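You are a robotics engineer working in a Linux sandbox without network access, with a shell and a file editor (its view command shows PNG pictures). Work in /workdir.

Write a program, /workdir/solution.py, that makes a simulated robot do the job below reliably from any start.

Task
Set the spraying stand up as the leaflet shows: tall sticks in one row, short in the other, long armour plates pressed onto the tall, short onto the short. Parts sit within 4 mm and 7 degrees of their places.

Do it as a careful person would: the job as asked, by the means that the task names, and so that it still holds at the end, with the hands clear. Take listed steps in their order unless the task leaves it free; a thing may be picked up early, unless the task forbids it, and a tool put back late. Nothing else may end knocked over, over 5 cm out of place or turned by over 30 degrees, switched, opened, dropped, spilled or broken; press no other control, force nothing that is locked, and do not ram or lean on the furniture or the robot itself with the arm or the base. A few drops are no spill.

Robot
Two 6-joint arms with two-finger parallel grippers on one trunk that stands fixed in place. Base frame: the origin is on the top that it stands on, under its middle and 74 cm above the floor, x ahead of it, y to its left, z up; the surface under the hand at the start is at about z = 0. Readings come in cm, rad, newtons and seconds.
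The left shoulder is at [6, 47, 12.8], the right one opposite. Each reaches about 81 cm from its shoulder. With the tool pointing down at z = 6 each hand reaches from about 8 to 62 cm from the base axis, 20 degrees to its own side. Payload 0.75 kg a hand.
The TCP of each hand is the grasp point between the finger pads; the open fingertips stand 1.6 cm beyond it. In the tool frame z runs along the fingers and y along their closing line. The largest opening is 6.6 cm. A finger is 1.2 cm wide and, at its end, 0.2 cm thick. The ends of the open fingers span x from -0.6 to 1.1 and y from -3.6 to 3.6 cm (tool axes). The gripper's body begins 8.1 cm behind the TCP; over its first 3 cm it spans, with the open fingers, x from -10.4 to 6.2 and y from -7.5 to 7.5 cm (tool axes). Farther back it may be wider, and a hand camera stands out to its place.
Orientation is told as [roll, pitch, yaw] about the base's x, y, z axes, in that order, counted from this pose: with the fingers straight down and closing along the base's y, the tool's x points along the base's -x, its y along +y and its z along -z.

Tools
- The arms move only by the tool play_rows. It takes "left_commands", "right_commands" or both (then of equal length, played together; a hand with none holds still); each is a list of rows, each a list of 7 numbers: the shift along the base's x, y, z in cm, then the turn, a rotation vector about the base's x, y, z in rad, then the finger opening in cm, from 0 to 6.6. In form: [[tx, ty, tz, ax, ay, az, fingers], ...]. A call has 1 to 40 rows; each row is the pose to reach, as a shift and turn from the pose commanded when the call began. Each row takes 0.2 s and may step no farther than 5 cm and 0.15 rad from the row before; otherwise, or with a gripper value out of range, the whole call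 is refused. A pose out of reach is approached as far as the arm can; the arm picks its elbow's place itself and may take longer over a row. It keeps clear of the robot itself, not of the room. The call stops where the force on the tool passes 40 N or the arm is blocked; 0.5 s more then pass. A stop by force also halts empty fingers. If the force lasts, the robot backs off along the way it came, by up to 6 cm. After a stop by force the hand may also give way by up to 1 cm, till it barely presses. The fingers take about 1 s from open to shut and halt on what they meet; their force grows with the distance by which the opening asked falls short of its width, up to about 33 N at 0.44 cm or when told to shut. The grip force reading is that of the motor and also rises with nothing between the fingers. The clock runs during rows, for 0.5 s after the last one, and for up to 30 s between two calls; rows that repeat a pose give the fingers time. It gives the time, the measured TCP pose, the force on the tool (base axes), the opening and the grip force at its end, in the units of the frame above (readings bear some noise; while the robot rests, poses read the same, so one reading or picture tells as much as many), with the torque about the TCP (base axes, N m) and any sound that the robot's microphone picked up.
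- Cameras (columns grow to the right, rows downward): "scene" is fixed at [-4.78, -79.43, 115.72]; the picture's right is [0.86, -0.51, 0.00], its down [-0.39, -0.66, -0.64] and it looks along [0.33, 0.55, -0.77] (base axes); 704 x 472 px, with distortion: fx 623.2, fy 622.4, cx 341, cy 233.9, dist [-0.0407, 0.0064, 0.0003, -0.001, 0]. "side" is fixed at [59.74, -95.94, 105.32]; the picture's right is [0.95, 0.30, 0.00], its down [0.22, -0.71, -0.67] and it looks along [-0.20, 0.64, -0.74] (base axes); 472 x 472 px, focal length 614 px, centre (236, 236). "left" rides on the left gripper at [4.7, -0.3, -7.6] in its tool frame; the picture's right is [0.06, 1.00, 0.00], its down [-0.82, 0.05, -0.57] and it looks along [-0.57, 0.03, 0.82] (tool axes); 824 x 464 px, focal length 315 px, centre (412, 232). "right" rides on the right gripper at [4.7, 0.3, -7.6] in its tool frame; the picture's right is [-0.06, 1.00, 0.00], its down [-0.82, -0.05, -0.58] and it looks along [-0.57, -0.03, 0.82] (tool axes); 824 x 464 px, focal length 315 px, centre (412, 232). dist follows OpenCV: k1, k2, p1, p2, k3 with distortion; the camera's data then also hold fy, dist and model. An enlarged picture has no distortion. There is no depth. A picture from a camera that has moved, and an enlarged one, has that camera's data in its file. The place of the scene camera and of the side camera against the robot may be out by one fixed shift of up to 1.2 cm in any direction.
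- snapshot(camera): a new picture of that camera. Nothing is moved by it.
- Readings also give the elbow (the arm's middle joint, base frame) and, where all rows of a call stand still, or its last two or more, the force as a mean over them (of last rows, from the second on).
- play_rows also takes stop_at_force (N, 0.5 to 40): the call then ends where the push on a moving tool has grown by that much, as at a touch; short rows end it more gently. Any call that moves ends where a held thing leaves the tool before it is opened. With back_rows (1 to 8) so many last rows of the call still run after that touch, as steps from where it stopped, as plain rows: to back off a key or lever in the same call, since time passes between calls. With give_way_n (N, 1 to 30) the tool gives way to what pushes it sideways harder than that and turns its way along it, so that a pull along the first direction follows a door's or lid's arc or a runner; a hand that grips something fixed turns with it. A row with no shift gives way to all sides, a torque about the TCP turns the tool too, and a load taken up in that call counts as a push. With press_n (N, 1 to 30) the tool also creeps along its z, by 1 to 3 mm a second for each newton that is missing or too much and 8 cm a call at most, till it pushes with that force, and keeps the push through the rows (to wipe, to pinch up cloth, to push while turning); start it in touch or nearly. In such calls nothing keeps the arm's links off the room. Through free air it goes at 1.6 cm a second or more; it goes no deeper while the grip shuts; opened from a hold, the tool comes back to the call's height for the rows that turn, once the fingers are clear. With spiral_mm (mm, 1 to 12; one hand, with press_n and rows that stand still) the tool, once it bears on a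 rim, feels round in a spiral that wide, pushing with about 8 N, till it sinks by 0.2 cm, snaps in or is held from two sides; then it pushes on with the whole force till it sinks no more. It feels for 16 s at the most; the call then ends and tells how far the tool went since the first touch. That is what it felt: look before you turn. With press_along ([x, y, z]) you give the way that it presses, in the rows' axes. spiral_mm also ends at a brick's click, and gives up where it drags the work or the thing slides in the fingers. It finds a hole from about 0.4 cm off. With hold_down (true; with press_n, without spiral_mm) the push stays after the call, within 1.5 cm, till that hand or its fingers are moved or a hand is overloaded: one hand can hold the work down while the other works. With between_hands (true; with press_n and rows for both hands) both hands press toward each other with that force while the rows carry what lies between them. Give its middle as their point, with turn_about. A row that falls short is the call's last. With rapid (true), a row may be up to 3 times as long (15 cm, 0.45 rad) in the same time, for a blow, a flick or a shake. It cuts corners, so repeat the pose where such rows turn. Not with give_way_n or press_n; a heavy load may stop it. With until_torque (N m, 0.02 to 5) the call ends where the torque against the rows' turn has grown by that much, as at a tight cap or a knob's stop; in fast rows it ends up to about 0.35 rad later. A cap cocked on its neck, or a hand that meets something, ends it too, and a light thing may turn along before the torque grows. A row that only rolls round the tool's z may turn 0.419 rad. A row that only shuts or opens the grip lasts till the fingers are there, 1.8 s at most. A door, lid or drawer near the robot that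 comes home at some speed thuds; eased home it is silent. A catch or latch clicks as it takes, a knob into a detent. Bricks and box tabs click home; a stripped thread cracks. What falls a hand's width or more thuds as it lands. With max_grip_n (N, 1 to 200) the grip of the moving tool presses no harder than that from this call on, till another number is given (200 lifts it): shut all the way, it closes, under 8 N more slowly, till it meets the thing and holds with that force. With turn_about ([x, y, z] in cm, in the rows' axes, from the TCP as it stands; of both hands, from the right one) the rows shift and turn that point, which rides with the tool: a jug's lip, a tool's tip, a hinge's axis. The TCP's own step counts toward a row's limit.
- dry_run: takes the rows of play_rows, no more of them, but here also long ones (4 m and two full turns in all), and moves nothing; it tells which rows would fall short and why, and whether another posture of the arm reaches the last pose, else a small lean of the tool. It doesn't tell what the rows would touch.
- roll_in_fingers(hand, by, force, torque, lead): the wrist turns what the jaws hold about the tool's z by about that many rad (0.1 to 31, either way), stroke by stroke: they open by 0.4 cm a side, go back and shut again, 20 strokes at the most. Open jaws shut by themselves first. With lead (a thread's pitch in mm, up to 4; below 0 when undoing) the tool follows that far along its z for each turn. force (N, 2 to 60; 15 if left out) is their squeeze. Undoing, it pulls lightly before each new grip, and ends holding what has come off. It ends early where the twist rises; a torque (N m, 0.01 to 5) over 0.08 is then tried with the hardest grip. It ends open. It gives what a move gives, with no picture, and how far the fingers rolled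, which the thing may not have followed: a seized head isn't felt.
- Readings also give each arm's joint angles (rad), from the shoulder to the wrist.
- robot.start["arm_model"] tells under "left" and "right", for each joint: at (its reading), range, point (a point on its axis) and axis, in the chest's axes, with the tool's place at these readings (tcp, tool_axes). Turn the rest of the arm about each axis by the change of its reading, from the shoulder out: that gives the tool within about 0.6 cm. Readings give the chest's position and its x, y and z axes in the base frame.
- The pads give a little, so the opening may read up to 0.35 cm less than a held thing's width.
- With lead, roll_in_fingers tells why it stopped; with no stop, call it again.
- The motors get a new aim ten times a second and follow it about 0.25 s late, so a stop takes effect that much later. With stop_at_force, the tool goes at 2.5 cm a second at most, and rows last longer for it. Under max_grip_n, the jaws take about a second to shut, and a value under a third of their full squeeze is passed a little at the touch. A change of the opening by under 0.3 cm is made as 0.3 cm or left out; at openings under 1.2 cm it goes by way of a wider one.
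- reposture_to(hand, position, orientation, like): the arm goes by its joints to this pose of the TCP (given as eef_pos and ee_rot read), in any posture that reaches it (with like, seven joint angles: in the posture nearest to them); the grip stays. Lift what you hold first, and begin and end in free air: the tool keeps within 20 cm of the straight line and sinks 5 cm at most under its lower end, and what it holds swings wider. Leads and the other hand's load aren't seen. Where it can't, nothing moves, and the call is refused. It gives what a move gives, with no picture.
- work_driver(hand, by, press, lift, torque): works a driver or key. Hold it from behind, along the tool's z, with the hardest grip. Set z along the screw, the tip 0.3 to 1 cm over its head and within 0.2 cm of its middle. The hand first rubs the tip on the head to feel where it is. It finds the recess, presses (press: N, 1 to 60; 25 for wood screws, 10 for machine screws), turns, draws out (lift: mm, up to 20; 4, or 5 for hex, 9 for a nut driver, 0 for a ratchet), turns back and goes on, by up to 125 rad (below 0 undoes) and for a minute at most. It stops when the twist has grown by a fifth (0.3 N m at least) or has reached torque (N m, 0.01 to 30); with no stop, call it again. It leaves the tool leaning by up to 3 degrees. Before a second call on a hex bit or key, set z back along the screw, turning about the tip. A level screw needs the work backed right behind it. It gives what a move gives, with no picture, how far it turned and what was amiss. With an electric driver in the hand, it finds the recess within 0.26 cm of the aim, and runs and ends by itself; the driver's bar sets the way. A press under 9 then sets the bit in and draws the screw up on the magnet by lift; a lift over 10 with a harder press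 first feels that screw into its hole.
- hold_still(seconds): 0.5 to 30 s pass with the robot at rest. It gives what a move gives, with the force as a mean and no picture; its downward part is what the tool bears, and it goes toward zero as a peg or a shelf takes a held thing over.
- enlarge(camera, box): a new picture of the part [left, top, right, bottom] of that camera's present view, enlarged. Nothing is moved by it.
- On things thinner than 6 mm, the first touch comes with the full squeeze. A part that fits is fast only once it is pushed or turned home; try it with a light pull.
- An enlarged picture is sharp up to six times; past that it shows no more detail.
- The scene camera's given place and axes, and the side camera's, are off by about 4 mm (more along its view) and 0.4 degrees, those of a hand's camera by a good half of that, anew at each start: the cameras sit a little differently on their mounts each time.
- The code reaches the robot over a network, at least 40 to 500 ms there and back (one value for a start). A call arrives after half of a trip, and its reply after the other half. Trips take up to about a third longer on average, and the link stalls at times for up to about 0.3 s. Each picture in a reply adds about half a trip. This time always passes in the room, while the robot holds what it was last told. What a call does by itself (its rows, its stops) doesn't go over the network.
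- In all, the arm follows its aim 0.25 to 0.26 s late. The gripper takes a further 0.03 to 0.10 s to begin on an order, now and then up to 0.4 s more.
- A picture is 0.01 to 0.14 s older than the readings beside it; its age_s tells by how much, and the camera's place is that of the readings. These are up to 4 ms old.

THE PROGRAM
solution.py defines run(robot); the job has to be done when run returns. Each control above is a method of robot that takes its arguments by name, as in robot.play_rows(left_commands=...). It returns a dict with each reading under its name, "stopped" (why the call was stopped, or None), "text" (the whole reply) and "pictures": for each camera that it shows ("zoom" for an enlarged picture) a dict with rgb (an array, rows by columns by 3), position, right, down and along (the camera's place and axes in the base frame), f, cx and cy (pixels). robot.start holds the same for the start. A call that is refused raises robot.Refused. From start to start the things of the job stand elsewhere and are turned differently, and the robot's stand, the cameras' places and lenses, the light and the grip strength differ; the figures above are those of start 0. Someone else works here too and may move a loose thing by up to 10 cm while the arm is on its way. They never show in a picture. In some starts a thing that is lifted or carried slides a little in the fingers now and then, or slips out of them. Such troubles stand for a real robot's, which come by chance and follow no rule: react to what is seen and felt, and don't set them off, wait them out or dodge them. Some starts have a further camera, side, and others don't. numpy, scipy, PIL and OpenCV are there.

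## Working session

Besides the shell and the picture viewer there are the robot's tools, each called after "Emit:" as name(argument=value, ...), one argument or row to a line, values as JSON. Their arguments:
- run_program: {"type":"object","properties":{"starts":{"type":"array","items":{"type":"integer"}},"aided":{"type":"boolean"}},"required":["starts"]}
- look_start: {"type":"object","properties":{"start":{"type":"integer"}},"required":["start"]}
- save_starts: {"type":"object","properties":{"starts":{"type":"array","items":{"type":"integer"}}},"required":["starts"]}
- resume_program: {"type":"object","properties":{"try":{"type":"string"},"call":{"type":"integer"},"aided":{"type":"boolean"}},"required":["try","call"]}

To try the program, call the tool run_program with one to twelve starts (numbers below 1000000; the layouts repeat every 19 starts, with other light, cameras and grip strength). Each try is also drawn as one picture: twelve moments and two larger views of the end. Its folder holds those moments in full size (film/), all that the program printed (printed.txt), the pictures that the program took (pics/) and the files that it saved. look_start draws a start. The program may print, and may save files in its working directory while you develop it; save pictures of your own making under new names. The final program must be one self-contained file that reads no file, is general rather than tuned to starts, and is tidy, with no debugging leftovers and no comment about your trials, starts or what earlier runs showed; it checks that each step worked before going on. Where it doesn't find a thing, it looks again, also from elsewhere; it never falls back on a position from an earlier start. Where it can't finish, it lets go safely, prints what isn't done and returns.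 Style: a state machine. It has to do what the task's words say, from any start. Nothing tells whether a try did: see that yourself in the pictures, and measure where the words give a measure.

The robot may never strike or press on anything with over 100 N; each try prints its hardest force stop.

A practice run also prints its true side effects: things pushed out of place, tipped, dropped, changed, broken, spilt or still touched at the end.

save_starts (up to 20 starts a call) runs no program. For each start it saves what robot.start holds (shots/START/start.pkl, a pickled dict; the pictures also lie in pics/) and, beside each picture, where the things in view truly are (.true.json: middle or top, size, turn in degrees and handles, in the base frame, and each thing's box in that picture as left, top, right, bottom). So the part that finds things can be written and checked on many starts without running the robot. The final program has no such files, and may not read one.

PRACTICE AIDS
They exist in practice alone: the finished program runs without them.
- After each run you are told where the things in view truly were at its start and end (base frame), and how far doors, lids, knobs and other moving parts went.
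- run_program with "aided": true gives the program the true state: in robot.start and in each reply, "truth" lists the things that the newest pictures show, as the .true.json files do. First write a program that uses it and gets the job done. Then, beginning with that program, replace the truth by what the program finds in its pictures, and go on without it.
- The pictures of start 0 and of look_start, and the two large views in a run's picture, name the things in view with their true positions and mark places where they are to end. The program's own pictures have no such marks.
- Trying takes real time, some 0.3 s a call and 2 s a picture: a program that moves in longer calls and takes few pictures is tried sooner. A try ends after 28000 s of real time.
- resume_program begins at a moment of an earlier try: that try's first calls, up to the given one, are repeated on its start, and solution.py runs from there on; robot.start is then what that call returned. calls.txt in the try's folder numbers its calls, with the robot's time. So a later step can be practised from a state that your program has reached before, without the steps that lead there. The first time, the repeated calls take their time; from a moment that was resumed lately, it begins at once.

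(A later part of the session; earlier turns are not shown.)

```bash
cd /workdir; cat src/60_world.py src/80_hold.py
```

```text
# -------------------------------------------------------------------- world

class World:
    """What is known of the table: its fixtures, the loose parts and the parts on the stand."""
    TABLE_LOW, TABLE_HIGH = np.array([2.0, -58.0]), np.array([66.0, 58.0])
    ARM_BASE_HALF, MAST_HALF = (10.0, 10.0, 1.2), (5.0, 5.0, 3.0)

    def __init__(self, calibration, mat, arms):
        self.calibration, self.mat, self.arms = calibration, mat, arms
        self.racks = {}
        self.leaflet = None
        self.loose = []
        self.mounted = {}
        self.cells = np.mgrid[self.TABLE_LOW[0]:self.TABLE_HIGH[0]:2.5, self.TABLE_LOW[1]:self.TABLE_HIGH[1]:2.5,
                              0:1].reshape(3, -1).T
        self.unseen = np.zeros(len(self.cells))

    def seat(self, kind, hole):
        """The pose in which a part belongs."""
        return self.calibration.stand @ flat_pose(*HOLES[hole, :2], 90 * DEG, STAND_TOP + kind.seat)

    def grounds(self):
        """The boxes on which parts can lie."""
        stand = self.calibration.stand
        boxes = [(pose((40, 0, -5)), (200, 200, 5)), (self.mat, (*MAT_HALF, MAT_TOP)), (stand, (*STAND_HALF, STAND_TOP))]
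        for side in (-1, 1):
            boxes.append((stand @ pose((side * (STAND_HALF[0] + 0.6), 0, 1.3)), (0.6, 2.7, 0.6)))
            boxes.append((stand @ pose((0, side * (STAND_HALF[1] + 0.6), 1.3)), (2.7, 0.6, 0.6)))
        return boxes + [(rack, RACK_HALF) for rack in self.racks.values()]

    def _leaflet_card(self):
        """The leaflet's face; until it is found, one that may stand anywhere behind the mat."""
        foot = self.mat @ pose((MAT_HALF[0] + 2, 0, 0)) if self.leaflet is None else self.leaflet
        width = LEAFLET_WIDTH + (20 if self.leaflet is None else 1)
        slope = pose((0, 0, 0.5), rot(-EY * LEAFLET_SLOPE))
        return foot @ slope @ pose((LEAFLET_LENGTH / 2 - 0.5, 0, -1.5)), (LEAFLET_LENGTH / 2 + 0.5, width / 2, 1.5)

    def fixtures(self):
        boxes = [self._leaflet_card(), (pose((0, 0, 3)), self.MAST_HALF), (pose((0, 0, 60)), (2.5, 2.5, 60))]
        for x, y, _ in (arm.kin.shoulder for arm in self.arms):
            boxes += [(pose((x, y, 1.2)), self.ARM_BASE_HALF), (pose((x, y, 7)), (6, 6, 7))]
        return boxes

    def part_boxes(self, without=None):
        return [(part.T, part.kind.half) for part in [*self.loose, *self.mounted.values()] if part is not without]

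    def solids(self, without=None):
        return Solids(self.grounds() + self.fixtures() + self.part_boxes(without))

    def is_free(self, kind, T, only=None):
        """Whether a part could take this pose without touching a loose one, or only this one."""
        boxes = [(part.T, part.kind.half) for part in self.loose if only in (None, part)]
        return not boxes or (Solids(boxes).distance(apply(T, kind.balls[:, :3])) - kind.balls[:, 3]).min() > -0.35

    def open_places(self, kind):
        """The places on the stand that still wait for a part of this kind."""
        return [Place(self.seat(kind, hole), mount=(kind, hole)) for hole in STEPS[kind]
                if (kind, hole) not in self.mounted]

    def free_spots(self, kind):
        """A few points on the mat, between the arms, with room round them for a part."""
        spots = apply(self.mat, [(x, y, MAT_TOP + 1) for x in (-11, -8, -5) for y in np.arange(-20, 21, 2.5)])
        room = Solids(self.grounds()[2:] + self.part_boxes()).distance(spots) - kind.half.max()
        merit = np.where(room > 1.2, np.minimum(room, 3.5) - 0.25 * np.abs(spots[:, 1]), -np.inf)
        for _ in range(3):
            if np.isfinite(merit.max()):
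                spot = spots[merit.argmax()]
                merit[np.linalg.norm(spots - spot, axis=1) < 4.5] = -np.inf
                yield spot

    def empty_holes(self, kind):
        """The places in the racks and on the stand where a stick of this kind could stand."""
        holes = [pose(hole + kind.seat * EZ) for rack in self.racks.values() for hole in apply(rack, RACK_HOLES)]
        holes += [place.T for place in self.open_places(kind)]
        return [Place(T, in_hole=True) for T in holes if self.is_free(kind, T)]

    def resting_places(self, kind, upright=False):
        """Where a part can be put down for the time being: in empty holes and on the mat."""
        places = self.empty_holes(kind) if isinstance(kind, Stick) else []
        places += [Place(pose((*spot[:2], MAT_TOP + np.abs(rest[2]) @ kind.half), rot(EZ * yaw * DEG) @ rest))
                   for spot in self.free_spots(kind) for rest in kind.RESTS
                   for yaw in range(0, 180 if rest[2, 2] > 0.9 else 360, 30)]
        places.sort(key=lambda place: place.T[2, 2] < 0.9)
        return [place for place in places if place.T[2, 2] > 0.9 or not upright]

    def skew(self, mount):
        """By how much a mounted part was last seen turned out of line."""
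        return offset(self.seat(*mount), self.mounted[mount].T)[5]

    def missing(self, kind):
        """How many parts of this kind are neither mounted nor known to lie somewhere."""
        return len(self.open_places(kind)) - sum(part.kind is kind for part in self.loose)

    def suspect(self, point=None):
        """Marks the table as worth another search: most of all round this point, else round the mat."""
        self.cells[:, 2] = Solids(self.grounds()).height(self.cells) + 0.8
        if point is None:
            away = np.linalg.norm(np.maximum(np.abs(apply(inv(self.mat), self.cells))[:, :2] - MAT_HALF, 0), axis=1)
        else:
            away = np.linalg.norm(self.cells[:, :2] - point[:2], axis=1)
        exposed = Solids(self.fixtures()).hit(self.cells + 40 * EZ, -EZ) > 40
        self.unseen = np.maximum(self.unseen, exposed / (1 + (away / 9) ** 2) ** 1.5)

    def forget(self, part):
        if part in self.loose:
            self.loose.remove(part)
            self.suspect(part.centre)

    def _cover(self, view):
        rays = self.cells - view.eye
        shown = view.shows(self.cells) & (self.solids().hit(view.eye, rays) > 1)
        self.unseen *= 1 - 0.95 * shown * ramp(rays @ view.T[:3, 2], 55, 20)

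    def sight(self, view, centre, radius, without=None):
        """The view cropped to a place, with all that stands before it masked out; None if out of the picture."""
        crop = view.cropped(centre, radius)
        if crop is not None:
            rays = unit(crop.rays(crop.pixel_grid(3)))
            depth = self.solids(without).hit(crop.eye, rays)
            nearer = depth < rays @ (centre - crop.eye)
            hidden = nearer & (crop.eye[2] + np.where(nearer, depth, 0) * rays[..., 2] > centre[2] - 0.2)
            hidden = hidden.repeat(3, 0).repeat(3, 1)[:crop.rgb.shape[0], :crop.rgb.shape[1]]
            crop.masks["free"][hidden] = 0
        return crop

    def sight_of(self, view, part):
        """The same for a part; None unless most of it shows."""
        sight = self.sight(view, part.centre, max(np.linalg.norm(part.kind.half), 2.5) + 0.6, part)
        shown = sight is not None and sight.shows(part.kind.core(part.T)).mean() > 0.7
        return sight if shown else None

    def fit_resting(self, kind, T, sights):
        """Fits a part that is mounted, stands in a hole, lies on the ground or leans on an edge."""
        centre, grounds = T[:3, 3], Solids(self.grounds())
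        if isinstance(kind, Plate) and centre[2] > STAND_TOP + kind.seat - 1:
            return fit_pose(kind, T, sights, pose(centre), (0.3, 0.3, 0.2, 2 * DEG, 2 * DEG, 0.5))
        if isinstance(kind, Stick) and T[2, 2] > 0.9:
            foot = pose((*centre[:2], grounds.height(centre)))
            return fit_pose(kind, shifted(foot, kind.seat * EZ), sights, foot, (0.7, 0.7, 0.1, DEG, DEG, 1e-3))
        levels = grounds.height(apply(T, CORNERS * (kind.half + 0.3)))
        ground = levels[np.abs(levels - centre[2] + kind.depth(T)).argmin()]
        level = pose(centre, kind.levelled(T[:3, :3]))
        leaning = np.ptp(levels) > 0.1 and not is_near(T, level, 1, 6 * DEG)
        T, give = (T, 7 * DEG) if leaning else (level, 0.7 * DEG)
        for _ in range(1 + leaning):
            T = shifted(T, (ground + kind.depth(T) - T[2, 3]) * EZ)
            fit = fit_pose(kind, T, sights, pose(T[:3, 3]), (2, 2, 0.04 + 0.06 * leaning, give, give, 0.5))
            T = fit.T
        return fit

    def _is_borne(self, fit):
        """Whether a loose part could rest like that: not sunk in the ground, and with something under its middle."""
        if fit.T[2, 3] > STAND_TOP + fit.kind.seat - 1 or (isinstance(fit.kind, Stick) and fit.T[2, 2] > 0.9):
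            return True
        points = apply(fit.T, np.mgrid[-1:1:9j, -1:1:5j, -1:1:9j].reshape(3, -1).T * fit.kind.half)
        gaps = Solids(self.grounds()).distance(points)
        feet = points[gaps < 0.3, :2] - fit.T[:2, 3]
        return gaps.min() > -0.35 and len(feet) > 0 and (feet @ circle(np.zeros(3), 1, 8)[0][:, :2].T).max(0).min() > -0.3

    def _best_fit(self, guesses, sights):
        """The likeliest of these guesses, fitted; the first one has a small start on the others."""
        fits = [self.fit_resting(kind, T, sights) for kind, T in guesses]
        weights = np.array([min(sight.scale_at(fits[0].T[:3, 3]), 20) for sight in sights]) ** 2
        costs = [np.average([fit.kind.mismatch(sight, fit.T) for sight in sights], weights=weights)
                 - K_FOUND * fit.found + 0.3 * (not self._is_borne(fit)) + K_ODD * fit.kind.oddness(fit.T) for fit in fits]
        return fits[np.argmin(costs)]

    def _blobs(self, view, colour, without=None):
        """Outlines of the patches of this colour that nothing known accounts for, and the ground under each."""
        known = view.blank()
        for T, half in [self._leaflet_card()] + self.part_boxes(without):
            view.silhouette(apply(T, np.mgrid[-1:1:9j, -1:1:9j, -1:1:2j].reshape(3, -1).T * half), known)
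        for hole in apply(self.calibration.stand, HOLES):
            view.silhouette(circle(hole, RING_RADIUS + 0.1, 10)[0], known)
        patches = (view.masks[colour] & view.masks["free"] & ~grown(known, 1) > 127).astype(np.uint8)
        grounds = Solids([(shifted(T, 0.6 * EZ), half) for T, half in self.grounds()])
        for contour in cv2.findContours(grown(grown(patches, -1), 1), cv2.RETR_EXTERNAL, cv2.CHAIN_APPROX_NONE)[0]:
            blob = contour[:, 0].astype(float)
            ray = view.rays(blob.mean(0))
            if ray[2] > -0.3 * np.linalg.norm(ray):
                continue
            point = view.eye + grounds.hit(view.eye, ray) * ray
            scale = view.scale_at(point)
            if (scale > 6 and 1.2 < cv2.contourArea(contour) / scale ** 2 < 22
                    and np.all(point[:2] > self.TABLE_LOW) and np.all(point[:2] < self.TABLE_HIGH)):
                yield blob, point

    def _guesses(self, view, blob, point, colour):
        """The likeliest kinds and poses for a blob: flat on each level near it, or leaning from one to another."""
        kinds = [kind for kind in STEPS if kind.colour == colour]
        ring, _, outward = circle(point, 2.2, 24)
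        levels = Solids(self.grounds()).height(ring).round(1)
        supports = [(level, np.eye(3)) for level in np.unique(levels)]
        if len(supports) > 1:
            axis = unit(np.cross(levels @ outward, EZ))
            supports += [(levels.min(), rot(axis * lean * DEG)) for lean in (13, 27)]
        guesses = []
        for ground, tilt in supports:
            ranked = sorted(guesses_from_blob(view, blob, ground, tilt, kinds), key=lambda guess: guess[0])
            guesses += [guess for guess in ranked if guess[0] < ranked[0][0] + 0.1][:8]
        return [(kind, T) for error, kind, T in guesses if error < 0.35]

    @staticmethod
    def _credible(fit, sight):
        core = fit.kind.core(fit.T)
        return fit.seen > 0.55 and fit.found > 0.55 and sight.colour_at(fit.kind.colour, core).mean() > 0.4

    def study(self, part, view):
        """Judges anew what a loose part is and how it lies; tells whether the view bears it out."""
        sight = self.sight_of(view, part)
        if sight is None:
            return False
        guesses = [(part.kind, part.T)]
        if isinstance(part.kind, Plate) or not part.upright:
            for blob, point in self._blobs(view, part.kind.colour, part):
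                if np.linalg.norm(point - part.centre) < 2:
                    guesses += self._guesses(view, blob, point, part.kind.colour)
        sights = [sight] + part.sights
        fit = self._best_fit(guesses, sights)
        if not self._credible(fit, sight) and part.sights:
            sights = [sight]
            fit = self._best_fit(guesses, sights)
        if not self._credible(fit, sight):
            return False
        part.kind, part.T = fit.kind, closest_twin(fit.kind, fit.T, part.T)
        part.sights = sights[:1] + sorted(sights[1:], key=lambda old: -old.scale_at(part.centre))[:2]
        return True

    def verify(self, mount, view):
        """Whether the view shows a mounted part at its place; one that is plainly not there is struck off."""
        part, seat = self.mounted[mount], self.seat(*mount)
        part.T = seat @ flat_pose(0, 0, self.skew(mount))
        sight = self.sight_of(view, part)
        if sight is None or sight.scale_at(part.centre) < 10:
            return False
        turns = (0, -20, 20, -45, 45, 70, -70) if isinstance(part.kind, Plate) else (0,)
        fit = self._best_fit([(part.kind, seat @ flat_pose(0, 0, turn * DEG)) for turn in turns], [sight])
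        if self._credible(fit, sight) and np.linalg.norm(fit.T[:3, 3] - seat[:3, 3]) < 0.7:
            part.T = closest_twin(part.kind, fit.T, seat)
            return True
        if sight.colour_at(part.kind.colour, part.kind.core(seat)).mean() < 0.3:
            del self.mounted[mount]
            self.suspect(part.centre)
        return False

    def scan(self, view):
        """Drops the loose parts that are gone, refines those that show well and adds new ones."""
        self._cover(view)
        for part in list(self.loose):
            sight = self.sight_of(view, part)
            if sight is None or sight.scale_at(part.centre) < 6 or part.kind.end_on(part.T, view.eye):
                continue
            scales = [old.scale_at(part.centre) for old in part.sights]
            if sight.colour_at(part.kind.colour, part.kind.core(part.T)).mean() < 0.15:
                self.forget(part)
            elif len(scales) < 2 or sight.scale_at(part.centre) > 1.5 * max(scales):
                self.study(part, view)
        for kind in (TALL_STICK, SHORT_STICK):
            for place in self.empty_holes(kind) if self.missing(kind) > 0 else []:
                sight = self.sight_of(view, Part(kind, place.T))
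                if sight is not None and sight.colour_at(kind.colour, kind.core(place.T)).mean() > 0.6:
                    self._add(self.fit_resting(kind, place.T, [sight]), sight)
        for colour in ("red", "yellow", "grey"):
            for blob, point in list(self._blobs(view, colour)):
                guesses = self._guesses(view, blob, point, colour)
                sight = self.sight(view, point, 3.0 if colour == "grey" else 6.0) if guesses else None
                if sight is not None:
                    self._add(self._best_fit(guesses, [sight]), sight)

    def add_rack(self, kind, rack, views):
        """Takes in a rack and the sticks that stand in it, and sets the rack right by them."""
        self.racks[kind] = rack
        parts = [Part(kind, pose(hole + kind.seat * EZ)) for hole in apply(rack, RACK_HOLES)]
        self.loose += parts
        shifts = []
        for part in parts:
            sights = [sight for sight in (self.sight_of(view, part) for view in views) if sight is not None]
            part.sights = sorted(sights, key=lambda sight: -sight.scale_at(part.centre))[:3]
            if part.sights:
                fit = self.fit_resting(kind, part.T, part.sights)
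                shifts.append(fit.T[:3, 3] - part.centre)
                part.T = fit.T
        if shifts:
            self.racks[kind] = shifted(rack, np.median(shifts, 0) * [1, 1, 0])

    def _add(self, fit, sight):
        apart = Solids(self.part_boxes() + self.fixtures()).distance(fit.kind.core(fit.T)).min() > -0.1
        if apart and self._credible(fit, sight):
            self.loose.append(Part(fit.kind, fit.T, [sight]))


# ------------------------------------------------------- a part in the fingers

class Hold:
    """A part between the fingers; T is its pose in the tool's axes."""
    PADS = pose((0.15, 0, 0.9))

    def __init__(self, arm, part, width):
        self.arm, self.part, self.kind, self.width = arm, part, part.kind, width
        self.T = inv(arm.tool) @ part.T
        self.T[1, 3] = 0.0
        if isinstance(self.kind, Stick):
            axis = unit(self.T[:3, 2] * [1, 0, 1])
            self.T[:3, :3] = np.c_[np.cross(EY, axis), EY, axis]
            self.pinch = apply(self.T, apply(inv(self.T), self.PADS[:3, 3]) * EZ)
        self.taken = self.T
        self.attempts = 0

    @property
    def lost(self):
        return self.arm.opening < 0.6

    @property
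    def square(self):
        """Whether the opening is what the part's width lets expect."""
        return abs(self.arm.opening + 0.12 - self.width) < 0.14

    @property
    def firm(self):
        """Whether the part is held so that it can be mounted."""
        return isinstance(self.kind, Stick) or (abs(self.T[1, 1]) > np.cos(7 * DEG) and self.T[2, 2] < -0.5
                                                and abs(apply(inv(self.T), self.PADS[:3, 3])[0]) < 1.0)

    @property
    def foot(self):
        """The middle of the part's underside, in the tool's axes."""
        return apply(self.T, -self.kind.half * EZ)

    def balls(self):
        own = np.c_[apply(self.T, self.kind.balls[:, :3]), self.kind.balls[:, 3]]
        return np.vstack([hand_balls(self.width), own])

    def _fit_stick(self, view):
        """A stick slides along itself and swings about the pads: its coloured run tells how far."""
        kind = self.kind
        across, _, along = apply(inv(self.T), self.pinch)
        start, pinch = view.tool @ self.T @ pose(across * EX), along * EZ
        pivot = fit_pose(kind, start, [view], start @ pose(pinch), (1e-3, 0.25, 1e-3, 3 * DEG, 1e-3, 1e-3),
                         (0.3, 0.15)).T @ pose(pinch)
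        turns, slides = (grid.ravel() for grid in np.meshgrid(np.arange(-40, 40.1, 1) * DEG, np.arange(-3, 3, 0.1)))
        depths = np.array([-0.4, -0.2, -0.1, 0.1, 0.2, 0.4, 0.8, 1.5])
        front = np.sign(apply(inv(pivot), view.eye)[0]) * 0.4
        probes = np.array([(front, y, z) for y in (-0.45, 0.45) for z in np.r_[kind.low + depths, kind.high - depths]])
        points = apply(pivot, (probes - pinch + slides[:, None, None] * EZ) @ rot(np.outer(turns, EY)).swapaxes(1, 2))
        wrong = np.where(view.shows(points), np.abs(view.colour_at(kind.colour, points) - np.tile(depths > 0, 4)), 0.15)
        k = np.argmin(wrong.sum(1) + 0.6 * np.abs(slides) + 3 * np.abs(turns))
        frame = pivot @ pose(rotation=rot(EY * turns[k]))
        sigma = (0.2, 0.25, 0.5, 3 * DEG, 10 * DEG, 1e-3)
        return fit_pose(kind, frame @ pose(slides[k] * EZ - pinch), [view], frame, sigma, (0.25, 0.12, 0.12))

    def _fit_plate(self, view):
        pads = view.tool @ self.PADS
        askew = 1.5 * DEG if self.square else 15 * DEG
        sigma = (0.25, 0.25, 0.25, askew, 8 * DEG, askew)

        def fitted(step):
            start = nudged(pads, np.array(step, float)) @ inv(self.PADS) @ self.taken
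            return fit_pose(self.kind, start, [view], pads, sigma, (0.4, 0.2, 0.1))

        fit = fitted([0] * 6)
        if fit.found < 0.8:
            steps = [(x, 0, z, 0, turn * DEG, 0) for x in (-0.7, 0, 0.7) for z in (-0.7, 0, 0.7)
                     for turn in (-25, 0, 25)]
            other = max(map(fitted, steps), key=lambda fit: fit.found * fit.seen)
            if other.found * other.seen > fit.found * fit.seen + 0.15:
                fit, self.taken = other, inv(view.tool) @ other.T
        return fit

    def measure(self, view, world):
        """Fits the part's pose in the fingers anew, and hides it in the view; tells whether it showed."""
        whole = copy.copy(view)
        whole.masks = dict(view.masks, free=np.pad(~view.blank()[2:-2, 2:-2], 2))
        sight = world.sight(whole, apply(view.tool, self.T[:3, 3]), self.kind.half.max() + 4) or whole
        self.fit = fit = self._fit_stick(sight) if isinstance(self.kind, Stick) else self._fit_plate(sight)
        if fit.found > 0.5:
            self.T = inv(view.tool) @ fit.T
        box = apply(view.tool @ self.T, CORNERS * (self.kind.half + 0.3))
        view.masks["free"] = view.masks["free"] & ~view.silhouette(box)
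        return fit.found > 0.5
```

```bash
cd /workdir; cat src/70_plan.py
```

```text
# ----------------------------------------------------------------- planning

BACK_OFF, LIFT = 5.0, 3.2
MARGINS = (0.75, 0.4)


def corridor(tools):
    """Round each grasp: the poses that the open hand passes, then those of the laden one."""
    return np.array([tools, backed(tools, BACK_OFF / 2), backed(tools, BACK_OFF),
                     shifted(tools, LIFT / 2 * EZ), shifted(tools, LIFT * EZ)])


class Room:
    """The free space round one arm."""

    def __init__(self, world, arm, without=None):
        self.arm = arm
        grounds = world.grounds()
        table, (mat, half) = grounds[:2]
        self.floor = Solids([table, (mat, np.add(half, (0.25, 0.25, 0)))])
        self.things = Solids(grounds[2:] + world.fixtures() + world.part_boxes(without))

    def gaps(self, q, balls):
        """For each posture, how far these balls of the hand keep from the floor and from all else."""
        tools, joints = self.arm.bones(q)
        elbow, wrist = joints[..., 1:2, :], joints[..., 2:, :]
        centres = balls[:, :3] @ tools[..., :3, :3].swapaxes(-1, -2) + tools[..., None, :3, 3]
        forearm = wrist + np.array([[0.2], [0.4], [0.6]]) * (elbow - wrist)
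        jutting = (balls[:, 3] > 1) & (np.hypot(balls[:, 0], balls[:, 1]) > 4)
        own = np.linalg.norm(centres[..., jutting, None, :] - forearm[..., None, :, :], axis=-1).min(-1)
        own = (own - balls[jutting, 3] - 2.5).min(-1)
        others = np.minimum((self.things.distance(centres) - balls[:, 3]).min(-1),
                            self.things.distance(forearm).min(-1) - 3.5)
        return (self.floor.distance(centres) - balls[:, 3]).min(-1), np.minimum(others, own)

    def strain(self, tools, widths):
        """What it costs the arm to take these grasps, as if nothing stood in the way; inf where it can't."""
        tilt = np.arccos(np.clip(-tools[..., 2, 2], -1, 1))
        use = tilt < 63 * DEG
        cost = np.full(use.shape, np.inf)
        if use.any():
            tips = np.vstack([finger_corners(0, side, FINGER[:1]) for side in (-1, 1)])
            spread = np.broadcast_to(widths, use.shape)[use, None, None] / 2 + MARGINS[-1]
            tips = tips + spread * np.outer(np.repeat([-1, 1], 4), EY)
            tips = tips @ tools[use][:, :3, :3].swapaxes(1, 2) + tools[use][:, None, :3, 3]
            use[use] = self.floor.distance(tips).min(-1) > 0.06
        if use.any():
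            q = self.arm.joints_for(corridor(tools[use])[::2])
            comfort = self.arm.kin.comfort(q).min(0)
            total = (1.5 * ramp(comfort, 0.35, 0.0) ** 2 + 0.15 * np.abs(q[0, :, 3]) + 0.1 * np.abs(q[0, :, 5])
                     + 2.5 * ramp(tilt[use], 22 * DEG, 63 * DEG) ** 2)
            cost[use] = np.where(comfort > 0.03, total, np.inf)
        return cost

    def crowding(self, tools, width):
        """What the things near the hand add to the cost of these grasps, and how far to open for each."""
        def gap(q, opening):
            floor, others = self.gaps(q, hand_balls(opening))
            return np.minimum(8 * floor, others).min(0)

        q = self.arm.joints_for(corridor(tools))
        openings = np.minimum(width + 2 * np.array(MARGINS), WIDE_OPEN)
        gaps = np.minimum([gap(q[:3], opening) for opening in openings], gap(q[3:], width))
        costs = np.where(gaps > 0.25, 2.5 * ramp(gaps, 1.4, 0.2) ** 2, np.inf) + [[0.0], [0.5]]
        return costs.min(0), openings[costs.argmin(0)]

    def opening_for(self, tool, width):
        """How far to open for this one grasp; None if it can't be taken."""
        if np.isfinite(self.strain(tool[None], width)[0]):
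            costs, openings = self.crowding(tool[None], width)
            if np.isfinite(costs[0]):
                return openings[0]
        return None

    def _leeway(self, waypoints, balls):
        """By how much a path keeps the distance that is asked of it, and its least distance."""
        pieces = [np.linspace(a, b, int(np.abs(b - a).max() / 0.03) + 2) for a, b in zip(waypoints, waypoints[1:])]
        q = np.vstack(pieces)
        floor, others = self.gaps(q, balls)
        gaps = np.minimum(floor, others)
        way = 8 * np.r_[0, np.cumsum(np.abs(np.diff(q, axis=0)).max(1))]
        asked = np.minimum(np.minimum(gaps[0] + way, gaps[-1] + way[-1] - way) - 0.25, 2.0)
        return (gaps - asked).min(), gaps.min() - min(gaps[0], gaps[-1], 0.8)

    def path(self, goal, balls):
        """Joint waypoints from where the arm is to the posture goal."""
        kin, start = self.arm.kin, self.arm.q
        if kin.comfort(goal) < 0:
            raise Trouble(f"a pose is out of the {self.arm.name} arm's reach")
        up = np.eye(6)[1] * kin.signs[1]
        lifts = sorted(itertools.product((0, 0.12, 0.25, 0.45), repeat=2), key=sum)
        paths = [[start + a * up, goal + b * up] for a, b in lifts]
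        drawn_in = kin.inverse(pose(kin.shoulder + (30, 0, 14), tool_rotation(0, 15 * DEG)))
        for a, b in lifts:
            ends = [np.r_[q[0], drawn_in[1:5], q[5]] for q in (start, goal)]
            paths.append([start + a * up, *ends, goal + b * up])
        best = (-np.inf, None)
        for path in paths:
            waypoints = [start, *path, goal]
            leeway, least = self._leeway(waypoints, balls)
            if least > -0.3 and leeway > best[0]:
                best = leeway, [b for a, b in zip(waypoints, waypoints[1:]) if np.any(a != b)]
            if best[0] >= 0:
                break
        if best[1] is None:
            raise Trouble(f"there is no free way for the {self.arm.name} arm")
        return best[1] or [goal]


class Reach:
    """What it costs each arm to hold a part with each grasp in one place; crowding is added when asked for."""
    UNCHECKED = 0.1

    def __init__(self, rooms, kind, place, grasps, settling=(0,)):
        self.rooms, self.place, self.grasps = rooms, place, grasps
        poses, extras = [], []
        for roll in settling:
            tipped = place.T @ pose(rotation=rot(EX * roll))
            rise = (np.abs(tipped[2, :3]) - np.abs(place.T[2, :3])) @ kind.half
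            poses += list(shifted(tipped, rise * EZ) @ kind.SYMMETRIES)
            extras += [0.8 * (roll != 0)] * len(kind.SYMMETRIES)
        self.poses = np.array(poses)
        tools = self.poses[:, None] @ grasps.tools
        self.costs = np.array([room.strain(tools, grasps.widths) for room in rooms]) + np.c_[extras]
        if place.in_hole or place.mount:
            self.costs[..., ~grasps.firm] = np.inf
        self.best = self.costs.min(1) + self.UNCHECKED
        self.choices = {}

    def check(self, arm, grasp):
        """Works out the true cost; tells whether it was known before."""
        if (arm, grasp) in self.choices:
            return True
        costs = self.costs[arm, :, grasp]
        order = np.argsort(costs)[:max(1, min(12, np.isfinite(costs).sum()))]
        self.best[arm, grasp], self.choices[arm, grasp] = np.inf, None
        if np.isfinite(costs[order[0]]):
            tools = self.poses[order] @ self.grasps.tools[grasp]
            crowding, openings = self.rooms[arm].crowding(tools, self.grasps.widths[grasp])
            k = np.argmin(costs[order] + crowding)
            self.best[arm, grasp] = costs[order[k]] + crowding[k]
            self.choices[arm, grasp] = self.poses[order[k]], openings[k]
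        return False


@dataclass
class Leg:
    """One transfer of a part: by which arm and grasp (the tool in the part's axes), and where to."""
    cost: float
    arm: Arm
    part: Part
    grasp: np.ndarray
    width: float
    opening: float
    place: Place


class Planner:
    """Finds the cheapest way for parts of one kind to their places, by way of resting places if need be."""
    LEG_COST = 2.0

    def __init__(self, world, kind, parts, random):
        self.world, self.kind, self.arms = world, kind, world.arms
        self.rooms = [Room(world, arm) for arm in self.arms]
        self.sources = []
        for part in parts:
            rooms = [Room(world, arm, part) for arm in self.arms]
            self.sources.append(Reach(rooms, kind, Place(part.T, part=part), kind.grasps))
            self.sources[-1].costs += part.failures * random.uniform(0.7, 2.3, self.sources[-1].costs.shape)
        self.stages = None

    def _stage(self):
        places = self.world.resting_places(self.kind)
        self.stages = [(Reach(self.rooms, self.kind, place, self.kind.grasps, self.kind.SETTLING),
                        Reach(self.rooms, self.kind, place, self.kind.grasps)) for place in places]

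    def _cheapest(self, goals, stages):
        """The cheapest chain of (reach, arm, grasp) by the costs as they are known so far, and its cost."""
        takes, puts = self.sources + [take for _, take in stages], goals + [put for put, _ in stages]
        take = np.array([reach.best for reach in takes]) + self.kind.grasps.costs + self.LEG_COST
        put = np.array([reach.best for reach in puts])
        to_go = np.r_[np.zeros(len(goals)), np.full(len(stages), np.inf)]
        for _ in range(4):
            held = put + to_go[:, None, None]
            totals = (take + held.min(0)).reshape(len(takes), -1)
            to_go[len(goals):] = totals[len(self.sources):].min(1)
        index = totals[:len(self.sources)].min(1).argmin()
        cost, chain = totals[index].min(), []
        while np.isfinite(cost):
            arm, grasp = np.unravel_index(totals[index].argmin(), put.shape[1:])
            target = held[:, arm, grasp].argmin()
            chain += [(takes[index], arm, grasp), (puts[target], arm, grasp)]
            if target < len(goals):
                break
            index = target - len(goals) + len(self.sources)
        return cost, chain

    def _settled(self, goals, stages):
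        while True:
            cost, chain = self._cheapest(goals, stages)
            if all([reach.check(arm, grasp) for reach, arm, grasp in chain]):
                return cost, chain

    def route(self, places, direct=False):
        """The first leg of the cheapest way to any of these places, or None."""
        if not self.sources or not places:
            return None
        goals = [Reach(self.rooms, self.kind, place, self.kind.grasps) for place in places]
        cost, chain = self._settled(goals, [])
        if cost > 2 * self.LEG_COST + 1 and not direct:
            if self.stages is None:
                self._stage()
            cost, chain = self._settled(goals, [stage for stage in self.stages
                                                if all(np.linalg.norm(stage[0].place.T[:2, 3] - place.T[:2, 3]) > 1
                                                       for place in places if place.mount)])
        if not chain:
            return None
        (source, arm, grasp), (target, _, _) = chain[:2]
        taken, opening = source.choices[arm, grasp]
        part, grasps = source.place.part, self.kind.grasps
        return Leg(cost, self.arms[arm], part, inv(part.T) @ taken @ grasps.tools[grasp],
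                   grasps.widths[grasp], opening, target.place)


def find_handle(world, part, T, random):
    """A leg that takes a mounted plate by its sides as if it had the pose T, or None."""
    grasps, place = part.kind.grasps, Place(T, in_hole=True)
    reach = Reach([Room(world, arm, part) for arm in world.arms], part.kind, place, grasps)
    extras = grasps.costs + part.failures * random.uniform(0, 0.7, reach.best.shape)
    while True:
        arm, grasp = np.unravel_index(np.argmin(reach.best + extras), extras.shape)
        if np.isinf(reach.best[arm, grasp]):
            return None
        if reach.check(arm, grasp):
            taken, opening = reach.choices[arm, grasp]
            return Leg(reach.best[arm, grasp], world.arms[arm], part, inv(T) @ taken @ grasps.tools[grasp],
                       grasps.widths[grasp], opening, place)


def find_drop(world, hold):
    """A tool pose that brings a part, however it is held, down on a free spot of the mat; or None."""
    turns = np.array([pose(rotation=tool_rotation(yaw * DEG, lean * DEG))
                      for yaw in range(0, 360, 30) for lean in range(-50, 51, 10)])
    balls = hold.balls()
    lowest = (turns[:, 2, :3] @ balls[:, :3].T - balls[:, 3]).min(1)
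    middles = turns[:, :3, :3] @ hold.T[:3, 3]
    room, best = Room(world, hold.arm), (np.inf, None)
    for spot in world.free_spots(hold.kind):
        tools = shifted(turns, np.c_[spot[:2] - middles[:, :2], MAT_TOP + 0.15 - lowest])
        costs = room.strain(tools, hold.width) + 3 * (middles[:, 2] - lowest)
        usable = np.flatnonzero(np.isfinite(costs))
        if len(usable):
            costs[usable] += room.crowding(tools[usable], hold.width)[0]
            best = min(best, (costs.min(), tools[costs.argmin()]), key=lambda entry: entry[0])
    return best[1]


def find_vantage(world, points, weights, at_work, random):
    """The arm and the tool pose from which most of these weighted points show, or None."""
    count, solids, best = 400, world.solids(), (0.0, None)
    targets = points[random.choice(len(points), count, p=weights / weights.sum())]
    tools = np.array([pose(target, tool_rotation(random.uniform(-np.pi, np.pi), random.uniform(-15, 40) * DEG))
                      for target in targets])
    for arm in world.arms:
        camera = arm.camera_in_tool()
        aims = apply(camera, np.outer(random.uniform(16, 25, count), unit((0, -0.3, 1))))
        poses = shifted(tools, -np.einsum("nij,nj->ni", tools[:, :3, :3], aims))
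        q = arm.joints_for(poses)
        use = arm.kin.comfort(q) > 0.1
        poses, q, cameras = poses[use], q[use], poses[use] @ camera
        x, y, z = np.moveaxis((points - cameras[:, None, :3, 3]) @ cameras[:, :3, :3], -1, 0)
        clear_of_fingers = (y < -0.15 * z) | (np.abs(x) < 0.28 * z)
        worth = weights * ramp(z, 55, 20) * (np.abs(x) < 1.15 * z) * (np.abs(y) < 0.65 * z) * clear_of_fingers
        worth *= (1 + 0.3 * (arm is at_work)) / (1 + 0.08 * np.abs(q - arm.q).max(-1, keepdims=True))
        ranking = np.argsort(-worth.sum(1))[:40]
        if len(ranking):
            roomy = np.minimum(*Room(world, arm).gaps(q[ranking], hand_balls(WIDE_OPEN))) > 1.8
            for k in ranking[roomy][:12]:
                eye = cameras[k, :3, 3]
                score = np.sum(worth[k] * (solids.hit(eye, points - eye) > 0.95))
                best = max(best, (score, (arm, poses[k])), key=lambda entry: entry[0])
    return best[1]
```

```bash
cd /workdir; cat src/90_job.py
```

```text
# -------------------------------------------------------- the state machine

class State(enum.Enum):
    ORIENT = "calibrate the arms and find the fixtures"
    CHOOSE = "decide which part goes where next"
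    SEARCH = "look for parts that are not accounted for"
    APPROACH = "hover over the part and measure it"
    GRIP = "close the fingers on the part"
    CARRY = "bring the part over its place"
    ALIGN = "line the part up just above its place"
    INSERT = "put a stick into its hole"
    PRESS = "press a plate onto its stick"
    SET_DOWN = "lay a part on the mat"
    LAY_ASIDE = "get rid of a part that is held badly"
    RELEASE = "let go and draw back"
    CHECK = "see that the part is where it was put"
    THUMB = "press a stiff plate home with the shut fingers"
    TURN = "turn a mounted plate into line"
    INSPECT = "look over the whole stand"
    RECOVER = "get clear after a step went wrong"
    FINISH = "park the arms and report"


class Job:
    # Tool poses for the first looks, for the left arm: offset from the mat's middle, yaw and lean in degrees.
    SURVEY = [((0, 37, 25), -90, -10), ((-8, 25, 22), 0, -15), ((-10, 20, 20), -180, -5),
              ((4, 17, 20), -70, 5), ((-6, 22, 17), -45, 20), ((6, 32, 20), 40, 0)]
    MAX_TROUBLES, MAX_SEARCHES, MAX_INSPECTIONS, MAX_STATES = 40, 14, 16, 1200
    MAX_FAILURES = 5
    SKEW_TOLERANCE = 3.5 * DEG

    def __init__(self, robot):
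        self.robot = robot
        self.random = np.random.default_rng(0)
        self.balance = {name: white_balance(picture["rgb"]) for name, picture in robot.start["pictures"].items()}
        self.world = self.locator = self.arm = None
        self.leg = self.hold = self.place = self.goal = None
        self.twist, self.opening = np.eye(4), WIDE_OPEN
        self.troubles = self.searches = self.inspections = 0
        self.cleared, self.inspected = set(), set()

    def run(self):
        state = State.ORIENT
        for _ in range(self.MAX_STATES):
            state = self.step(state)
            if state is State.FINISH or self.troubles > self.MAX_TROUBLES:
                break
        if self.hold:
            self.step(State.LAY_ASIDE)
        self.step(State.FINISH)

    def step(self, state):
        try:
            return getattr(self, state.name.lower())()
        except (Trouble, self.robot.Refused) as trouble:
            print(f"Could not {state.value}: {trouble}")
            self.troubles += 1
            return State.FINISH if state is State.ORIENT else State.RECOVER

    # Looking and moving

    def look(self):
        name = self.arm.name
        picture = self.robot.snapshot(camera=name)["pictures"][name]
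        if self.balance[name] is None:
            self.balance[name] = white_balance(picture["rgb"])
        view = View(picture, self.balance["scene"] if self.balance[name] is None else self.balance[name])
        view.marks = self.locator.locate(self.arm, view)
        return view

    def travel(self, T, opening=None):
        arm = self.arm
        balls = self.hold.balls() if self.hold else hand_balls(max(arm.opening, opening))
        waypoints = Room(self.world, arm).path(arm.joints_for(T), balls)
        arm.grip = arm.grip if self.hold else opening
        arm.move(waypoints)

    def park(self):
        self.travel(pose(self.arm.kin.shoulder + (27, 0, 11), tool_rotation(0, 10 * DEG)), self.arm.grip)

    def use(self, arm):
        """Makes this arm the one at work; the other one waits at its own side."""
        if self.arm not in (None, arm):
            self.park()
        self.arm = arm

    def look_at(self, points, weights):
        vantage = find_vantage(self.world, points, weights, self.arm, self.random)
        if vantage is None:
            raise Trouble("no arm can get a view")
        self.use(vantage[0])
        self.travel(vantage[1], WIDE_OPEN)
        return self.look()

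    def survey(self, arm, jitter):
        self.use(arm)
        views = []
        for shift, yaw, lean in self.SURVEY:
            position = self.world.mat[:3, 3] + np.multiply(shift, (1, arm.side, 1))
            position[:2] += self.random.uniform(-jitter, jitter, 2)
            self.travel(pose(position, tool_rotation(yaw * arm.side * DEG, lean * DEG)), WIDE_OPEN)
            views.append(self.look())
        return [view for view in views if view.marks]

    def find_racks_and_leaflet(self, views):
        """Seeks them in these views; tells whether both racks are known now."""
        world = self.world
        for kind in (TALL_STICK, SHORT_STICK):
            rack = None if kind in world.racks else find_rack(views, world.mat, kind)
            if rack is not None:
                world.add_rack(kind, rack, views)
        world.leaflet = find_leaflet(views, world.mat)
        return len(world.racks) == 2

    def measure_hold(self):
        view = self.look()
        if self.hold.lost or not self.hold.measure(view, self.world):
            raise Trouble(f"the {self.hold.kind.name} does not show in the fingers")
        return view

    def place_pose(self):
        """The pose in which the held part is to be let go."""
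        return (self.world.seat(*self.place.mount) if self.place.mount else self.place.T) @ self.twist

    def over_place(self, height):
        """The point so far above where the held part's foot is to end."""
        return apply(self.place_pose(), (height - self.hold.kind.half[2]) * EZ)

    def miss(self):
        """How far the held part's foot is beside its place, and how far above it."""
        gap = apply(self.arm.tool, self.hold.foot) - self.over_place(0)
        return np.linalg.norm(gap[:2]), gap[2]

    def reach_mounted(self, T):
        """Hovers over the mounted plate in question as if it had the pose T; returns the leg that grips it so."""
        part = self.world.mounted[self.place.mount]
        part.failures += 1
        self.inspected.clear()
        leg = find_handle(self.world, part, T, self.random)
        if leg is None:
            raise Trouble(f"the {part.kind.name} is out of reach")
        self.use(leg.arm)
        self.travel(backed(T @ leg.grasp, BACK_OFF), leg.opening)
        self.look()
        return leg

    # Choosing

    def planner(self, kind, parts, world=None):
        return Planner(world or self.world, kind, parts, self.random)

    def blocked_later(self):
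        """A leg that moves a plate from where the growing rows would wall it in, or None."""
        world, later = self.world, copy.copy(self.world)
        stand = Solids([(world.calibration.stand, (*STAND_HALF, STAND_TOP))])
        for part in world.loose:
            kind, earlier = part.kind, list(STEPS)[:list(STEPS).index(part.kind)]
            pending = {place.mount: Part(other, place.T) for other in earlier for place in world.open_places(other)}
            if isinstance(kind, Stick) or not pending or part in self.cleared or stand.distance(part.centre) > 5.9:
                continue
            later.loose = [other for other in world.loose if other.kind not in earlier]
            later.mounted = {**world.mounted, **pending}
            now, then = (self.planner(kind, [part], state).route(state.resting_places(kind), direct=True)
                         for state in (world, later))
            if now and (then is None or then.cost > now.cost + 1.5) and part.failures < 3:
                return self.planner(kind, [part]).route(world.resting_places(kind, upright=True)) or now
            self.cleared.add(part)
        return None

    def next_leg(self, kind):
        """The next leg towards the place that is begun or, else, the one that is hardest to fill."""
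        world = self.world
        parts = [part for part in world.loose if part.kind is kind and part.failures < self.MAX_FAILURES]
        planner = self.planner(kind, parts)
        places = [place for place in world.open_places(kind) if world.is_free(kind, place.T)]
        for choice in ([place for place in places if place.mount == self.goal], places):
            routes = [(leg, place) for place in choice for leg in [planner.route([place])] if leg]
            if routes:
                leg, place = max(routes, key=lambda route: route[0].cost)
                self.goal = place.mount
                return leg
        for part in world.loose:
            if not all(world.is_free(kind, place.T, only=part) for place in world.open_places(kind)):
                return self.planner(part.kind, [part]).route(world.resting_places(part.kind))
        return None

    def touch_up(self):
        """The state that sets right a mounted plate which is not home or not in line, or None."""
        for mount, part in self.world.mounted.items():
            if isinstance(part.kind, Plate) and part.failures < self.MAX_FAILURES:
                self.place = Place(self.world.seat(*mount), mount=mount)
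                if not part.home and part.failures < 2:
                    return State.THUMB
                if abs(self.world.skew(mount)) > self.SKEW_TOLERANCE:
                    return State.TURN
        return None

    # States

    def orient(self):
        pictures = self.robot.start["pictures"]
        fixed = [name for name in ("scene", "side") if self.balance.get(name) is not None]
        mat = find_mat([View(pictures[name], self.balance[name]) for name in fixed]) if fixed else None
        if mat is None:
            raise Trouble("the mat does not show")
        calibration = Calibration(("left", "right"), np.r_[mat[:2, 3], 0])
        arms = [Arm(self.robot, name, calibration) for name in ("left", "right")]
        self.world, self.locator, self.arm = World(calibration, mat, arms), Locator(calibration, mat), arms[1]
        views = {arm: [] for arm in arms}
        for turn, arm in enumerate(3 * arms):
            views[arm] = views[arm][-3:] + self.survey(arm, 3.0 * (turn > 1))
            seen = sum(views.values(), [])
            stand = find_stand(seen, mat) if seen and not self.locator.stand_known else None
            if stand is not None:
                calibration.x[:3], self.locator.stand_known = stand, True
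            if self.locator.stand_known and min(map(len, views.values())) >= 3 and self.find_racks_and_leaflet(seen):
                self.world.suspect()
                for view in seen:
                    self.world.scan(view)
                return State.CHOOSE
        raise Trouble("the stand or a rack of sticks does not show")

    def choose(self):
        world = self.world
        kind = next((kind for kind in STEPS if world.open_places(kind)), None)
        state = self.touch_up()
        if state or kind is None:
            return state or State.INSPECT
        if any(world.missing(kind) > 0 for kind in STEPS) and self.searches < self.MAX_SEARCHES:
            return State.SEARCH
        self.leg = self.blocked_later() or self.next_leg(kind)
        if self.leg is None:
            self.searches, self.troubles = 0, self.troubles + 5
            world.loose = [part for part in world.loose if part.kind is not kind]
            world.suspect()
            raise Trouble(f"no {kind.name} is in sight and in reach")
        return State.APPROACH

    def search(self):
        world = self.world
        self.searches += 1
        doubtful = [part.centre + 0.7 * EZ for part in world.loose if isinstance(part.kind, Plate)
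                    and max((sight.scale_at(part.centre) for sight in part.sights), default=0) < 12]
        world.scan(self.look_at(np.vstack([world.cells, *doubtful]), np.r_[world.unseen + 1e-6, [3.0] * len(doubtful)]))
        if all(world.missing(kind) <= 0 for kind in STEPS):
            self.searches = 0
        return State.CHOOSE

    def approach(self):
        leg, world = self.leg, self.world
        part, kind = leg.part, leg.part.kind
        part.failures += 0.4
        self.inspected.clear()
        self.use(leg.arm)
        for _ in range(3):
            hover = backed(part.T @ leg.grasp, BACK_OFF)
            self.travel(hover, leg.opening)
            view = self.look()
            if not world.study(part, view):
                world.forget(part)
            world.scan(view)
            leg.opening = Room(world, self.arm, part).opening_for(part.T @ leg.grasp, leg.width)
            if part not in world.loose or part.kind is not kind or leg.opening is None:
                break
            if is_near(hover, backed(part.T @ leg.grasp, BACK_OFF), 1.0, 8 * DEG):
                return State.GRIP
        return State.CHOOSE

    def grip(self):
        leg, arm, part = self.leg, self.arm, self.leg.part
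        part.failures += 0.6
        arm.grip, before = leg.opening, part.T
        arm.glide(backed(part.T @ leg.grasp, 2.2))
        if not self.world.study(part, self.look()) or not is_near(before, part.T, 0.6, 10 * DEG):
            raise Trouble(f"the {part.kind.name} is not where it was")
        if arm.settle(part.T @ leg.grasp, Hold.PADS[:3, 3]) > 0.5:
            raise Trouble(f"the fingers do not get down to the {part.kind.name}")
        hold = Hold(arm, part, leg.width)
        arm.set_grip(0)
        if not leg.width - 0.45 < arm.opening < leg.width + 0.6:
            raise Trouble(f"the fingers closed to {arm.opening} cm on a {part.kind.name}")
        self.hold, self.place, self.twist = hold, leg.place, np.eye(4)
        self.world.loose.remove(part)
        if isinstance(part.kind, Stick) and part.upright:
            arm.creep(hold.pinch, part.centre * [1, 1, 0] + (apply(arm.tool, hold.pinch)[2] + 1.2) * EZ, stride=0.65)
        arm.glide(shifted(arm.tool, (part.centre[2] + LIFT - apply(arm.tool, hold.T[:3, 3])[2]) * EZ), speed=1.0)
        return State.CARRY

    def carry(self):
        hold, world = self.hold, self.world
        hold.attempts += 1
        if hold.attempts > 9:
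            return State.LAY_ASIDE
        self.measure_hold()
        room, grasps = Room(world, self.arm), Grasps([(inv(hold.T), hold.width, 0.0, hold.firm)])
        places = []
        if hold.attempts <= 6:
            places = [self.place] + (world.open_places(hold.kind) if self.place.mount else [])
        for place in places + world.resting_places(hold.kind):
            on_mat = not (place.mount or place.in_hole)
            reach = Reach([room], hold.kind, place, grasps, hold.kind.SETTLING if on_mat else (0,))
            reach.check(0, 0)
            if np.isfinite(reach.best[0, 0]) and world.is_free(hold.kind, place.T):
                chosen, self.opening = reach.choices[0, 0]
                self.place, self.twist = place, inv(place.T) @ chosen
                self.travel(shifted(chosen @ inv(hold.T), LIFT * EZ))
                return State.ALIGN
        return State.LAY_ASIDE

    def align(self):
        hold, arm, place = self.hold, self.arm, self.place
        before = hold.T
        self.world.scan(self.measure_hold())
        if not is_near(before, hold.T, 0.8, 8 * DEG) or not self.world.is_free(hold.kind, place.T):
            return State.CARRY
        if not (place.mount or place.in_hole):
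            return State.SET_DOWN
        if np.linalg.norm(offset(self.place_pose(), arm.tool @ hold.T)[3:]) > 2 * DEG or self.miss()[0] > 0.5:
            arm.glide(shifted(self.place_pose() @ inv(hold.T), (LIFT - 0.3) * EZ), speed=1.0)
        stick = isinstance(hold.kind, Stick)
        arm.creep(hold.foot, self.over_place(0.4 + (Stick.PEG if stick else Stick.PIN)), stride=0.7)
        for _ in range(3):
            self.measure_hold()
            if self.miss()[0] < 0.17:
                return State.INSERT if stick else State.PRESS
            arm.trim(hold.foot, self.over_place(0))
        raise Trouble(f"the {hold.kind.name} does not come over its place")

    def insert(self):
        """Once the peg is well in its hole it is never drawn out again: askew, it would lift the stand."""
        hold, arm = self.hold, self.arm
        self.world.calibration.loosen_stand()
        arm.creep(hold.foot, self.over_place(Stick.PEG - 0.8))
        self.measure_hold()
        aside, height = self.miss()
        if aside > 0.4 or height > Stick.PEG - 0.35:
            raise Trouble(f"the {hold.kind.name} misses its hole")
        arm.creep(hold.pinch, self.over_place(np.linalg.norm(hold.pinch - hold.foot)))
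        return State.RELEASE

    def press(self):
        hold, arm = self.hold, self.arm
        self.world.calibration.loosen_stand()
        snaps = arm.snaps
        arm.creep(hold.foot, self.over_place(0.3))
        for force in arm.push(hold.foot, (3, 6, 9, 12, 14, 16, 18, 20, 22, 24, 26)):
            height = self.miss()[1]
            if arm.snaps > snaps or height < -0.45 or (force >= 6 and height > 0.65):
                break
        arm.relax()
        hold.part.home = arm.snaps > snaps
        if not hold.part.home:
            self.measure_hold()
            if not is_near(arm.tool @ hold.T, self.place_pose(), 0.5, 10 * DEG):
                raise Trouble(f"the {hold.kind.name} does not go onto its pin")
        return State.RELEASE

    def set_down(self):
        self.arm.settle(shifted(self.place_pose() @ inv(self.hold.T), 0.08 * EZ), self.hold.T[:3, 3])
        return State.RELEASE

    def lay_aside(self):
        arm, hold = self.arm, self.hold
        tool = find_drop(self.world, hold)
        if tool is None:
            raise Trouble("there is no free spot on the mat")
        self.travel(shifted(tool, LIFT * EZ))
        self.look()
        arm.settle(tool, hold.T[:3, 3])
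        arm.set_grip(arm.opening + 1.5)
        self.hold, self.searches = None, 0
        self.world.suspect(apply(arm.tool, hold.T[:3, 3]))
        arm.glide(backed(arm.tool, BACK_OFF))
        self.world.scan(self.look())
        return State.CHOOSE

    def release(self):
        arm, part, place = self.arm, self.hold.part, self.place
        arm.set_grip(self.opening)
        self.hold, part.T, part.sights, part.failures = None, place.T, [], 0
        if place.mount:
            self.world.mounted[place.mount] = part
        else:
            self.world.loose.append(part)
        arm.glide(backed(arm.tool, BACK_OFF))
        return State.CHECK

    def check(self):
        view = self.look()
        if self.place.mount:
            self.world.verify(self.place.mount, view)
        self.world.scan(view)
        return State.CHOOSE

    def thumb(self):
        mount = self.place.mount
        part = self.world.mounted[mount]
        leg = self.reach_mounted(self.place.T)
        arm, snaps = self.arm, self.arm.snaps
        arm.set_grip(0)
        tool = self.world.seat(*mount) @ leg.grasp
        tip = min(finger_corners(0, 1, FINGER[:1])[::2], key=lambda corner: apply(tool, corner)[2])
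        tool = shifted(tool, apply(self.world.seat(*mount), part.kind.half * EZ) - apply(tool, tip))
        if arm.settle(shifted(tool, 0.7 * EZ), tip) > 0.3:
            raise Trouble(f"the fingers do not come over the {part.kind.name}")
        arm.glide(shifted(tool, 0.2 * EZ), speed=0.5)
        for _ in arm.push(tip, range(4, 37, 4)):
            if arm.snaps > snaps or apply(arm.tool, tip)[2] < apply(tool, tip)[2] - 0.6:
                break
        arm.relax()
        part.home = arm.snaps > snaps
        arm.glide(shifted(backed(arm.tool, BACK_OFF - 2), EZ))
        arm.set_grip(WIDE_OPEN)
        return State.CHECK

    def turn(self):
        """Fingers that shut on a plate's sides turn it, with its stick, into line with themselves."""
        mount = self.place.mount
        skew = self.world.skew(mount)
        twist = flat_pose(0, 0, skew - np.clip(skew, -20 * DEG, 20 * DEG))
        leg = self.reach_mounted(self.place.T @ twist)
        arm, aim = self.arm, self.world.seat(*mount) @ twist
        arm.glide(backed(aim @ leg.grasp, 2.2))
        if arm.settle(aim @ leg.grasp, Hold.PADS[:3, 3]) > 0.3:
            raise Trouble(f"the fingers do not get round the {leg.part.kind.name}")
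        arm.set_grip(0)
        arm.set_grip(leg.opening)
        leg.part.T = aim
        arm.glide(backed(arm.tool, BACK_OFF))
        return State.CHECK

    def inspect(self):
        world = self.world
        waiting = [mount for mount in world.mounted if isinstance(mount[0], Plate) and mount not in self.inspected]
        if not waiting or self.inspections >= self.MAX_INSPECTIONS:
            return State.FINISH
        self.inspections += 1
        view = self.look_at(np.array([world.seat(*mount)[:3, 3] + 0.8 * EZ for mount in waiting]), np.ones(len(waiting)))
        self.inspected.update(mount for mount in waiting if world.verify(mount, view))
        return State.CHOOSE

    def recover(self):
        arm, hold = self.arm, self.hold
        if hold and not hold.lost:
            aside, height = self.miss()
            if aside < 2 and height < LIFT - 0.5:
                arm.creep(hold.foot, apply(arm.tool, hold.foot) + (LIFT - max(height, 0)) * EZ)
            return State.CARRY
        if hold:
            self.hold, self.searches = None, 0
            self.world.suspect(arm.tool[:3, 3])
        arm.set_grip(max(arm.opening + 1.0, 3.0))
        if np.minimum(*Room(self.world, arm).gaps(arm.q, hand_balls(arm.opening))) < 1.5:
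            arm.glide(backed(arm.tool, 4.0))
        self.world.scan(self.look())
        return State.CHOOSE

    def finish(self):
        mounted = self.world.mounted if self.world else {}
        undone = [f"{kind.name} {hole % 4 + 1}" for kind, holes in STEPS.items() for hole in holes
                  if (kind, hole) not in mounted or (isinstance(kind, Plate) and not (
                      mounted[kind, hole].home and abs(self.world.skew((kind, hole))) < 7 * DEG))]
        print("Not done: " + ", ".join(undone) if undone else "The stand is set up.")
        if self.arm:
            self.park()
        return State.FINISH


def run(robot):
    Job(robot).run()
```

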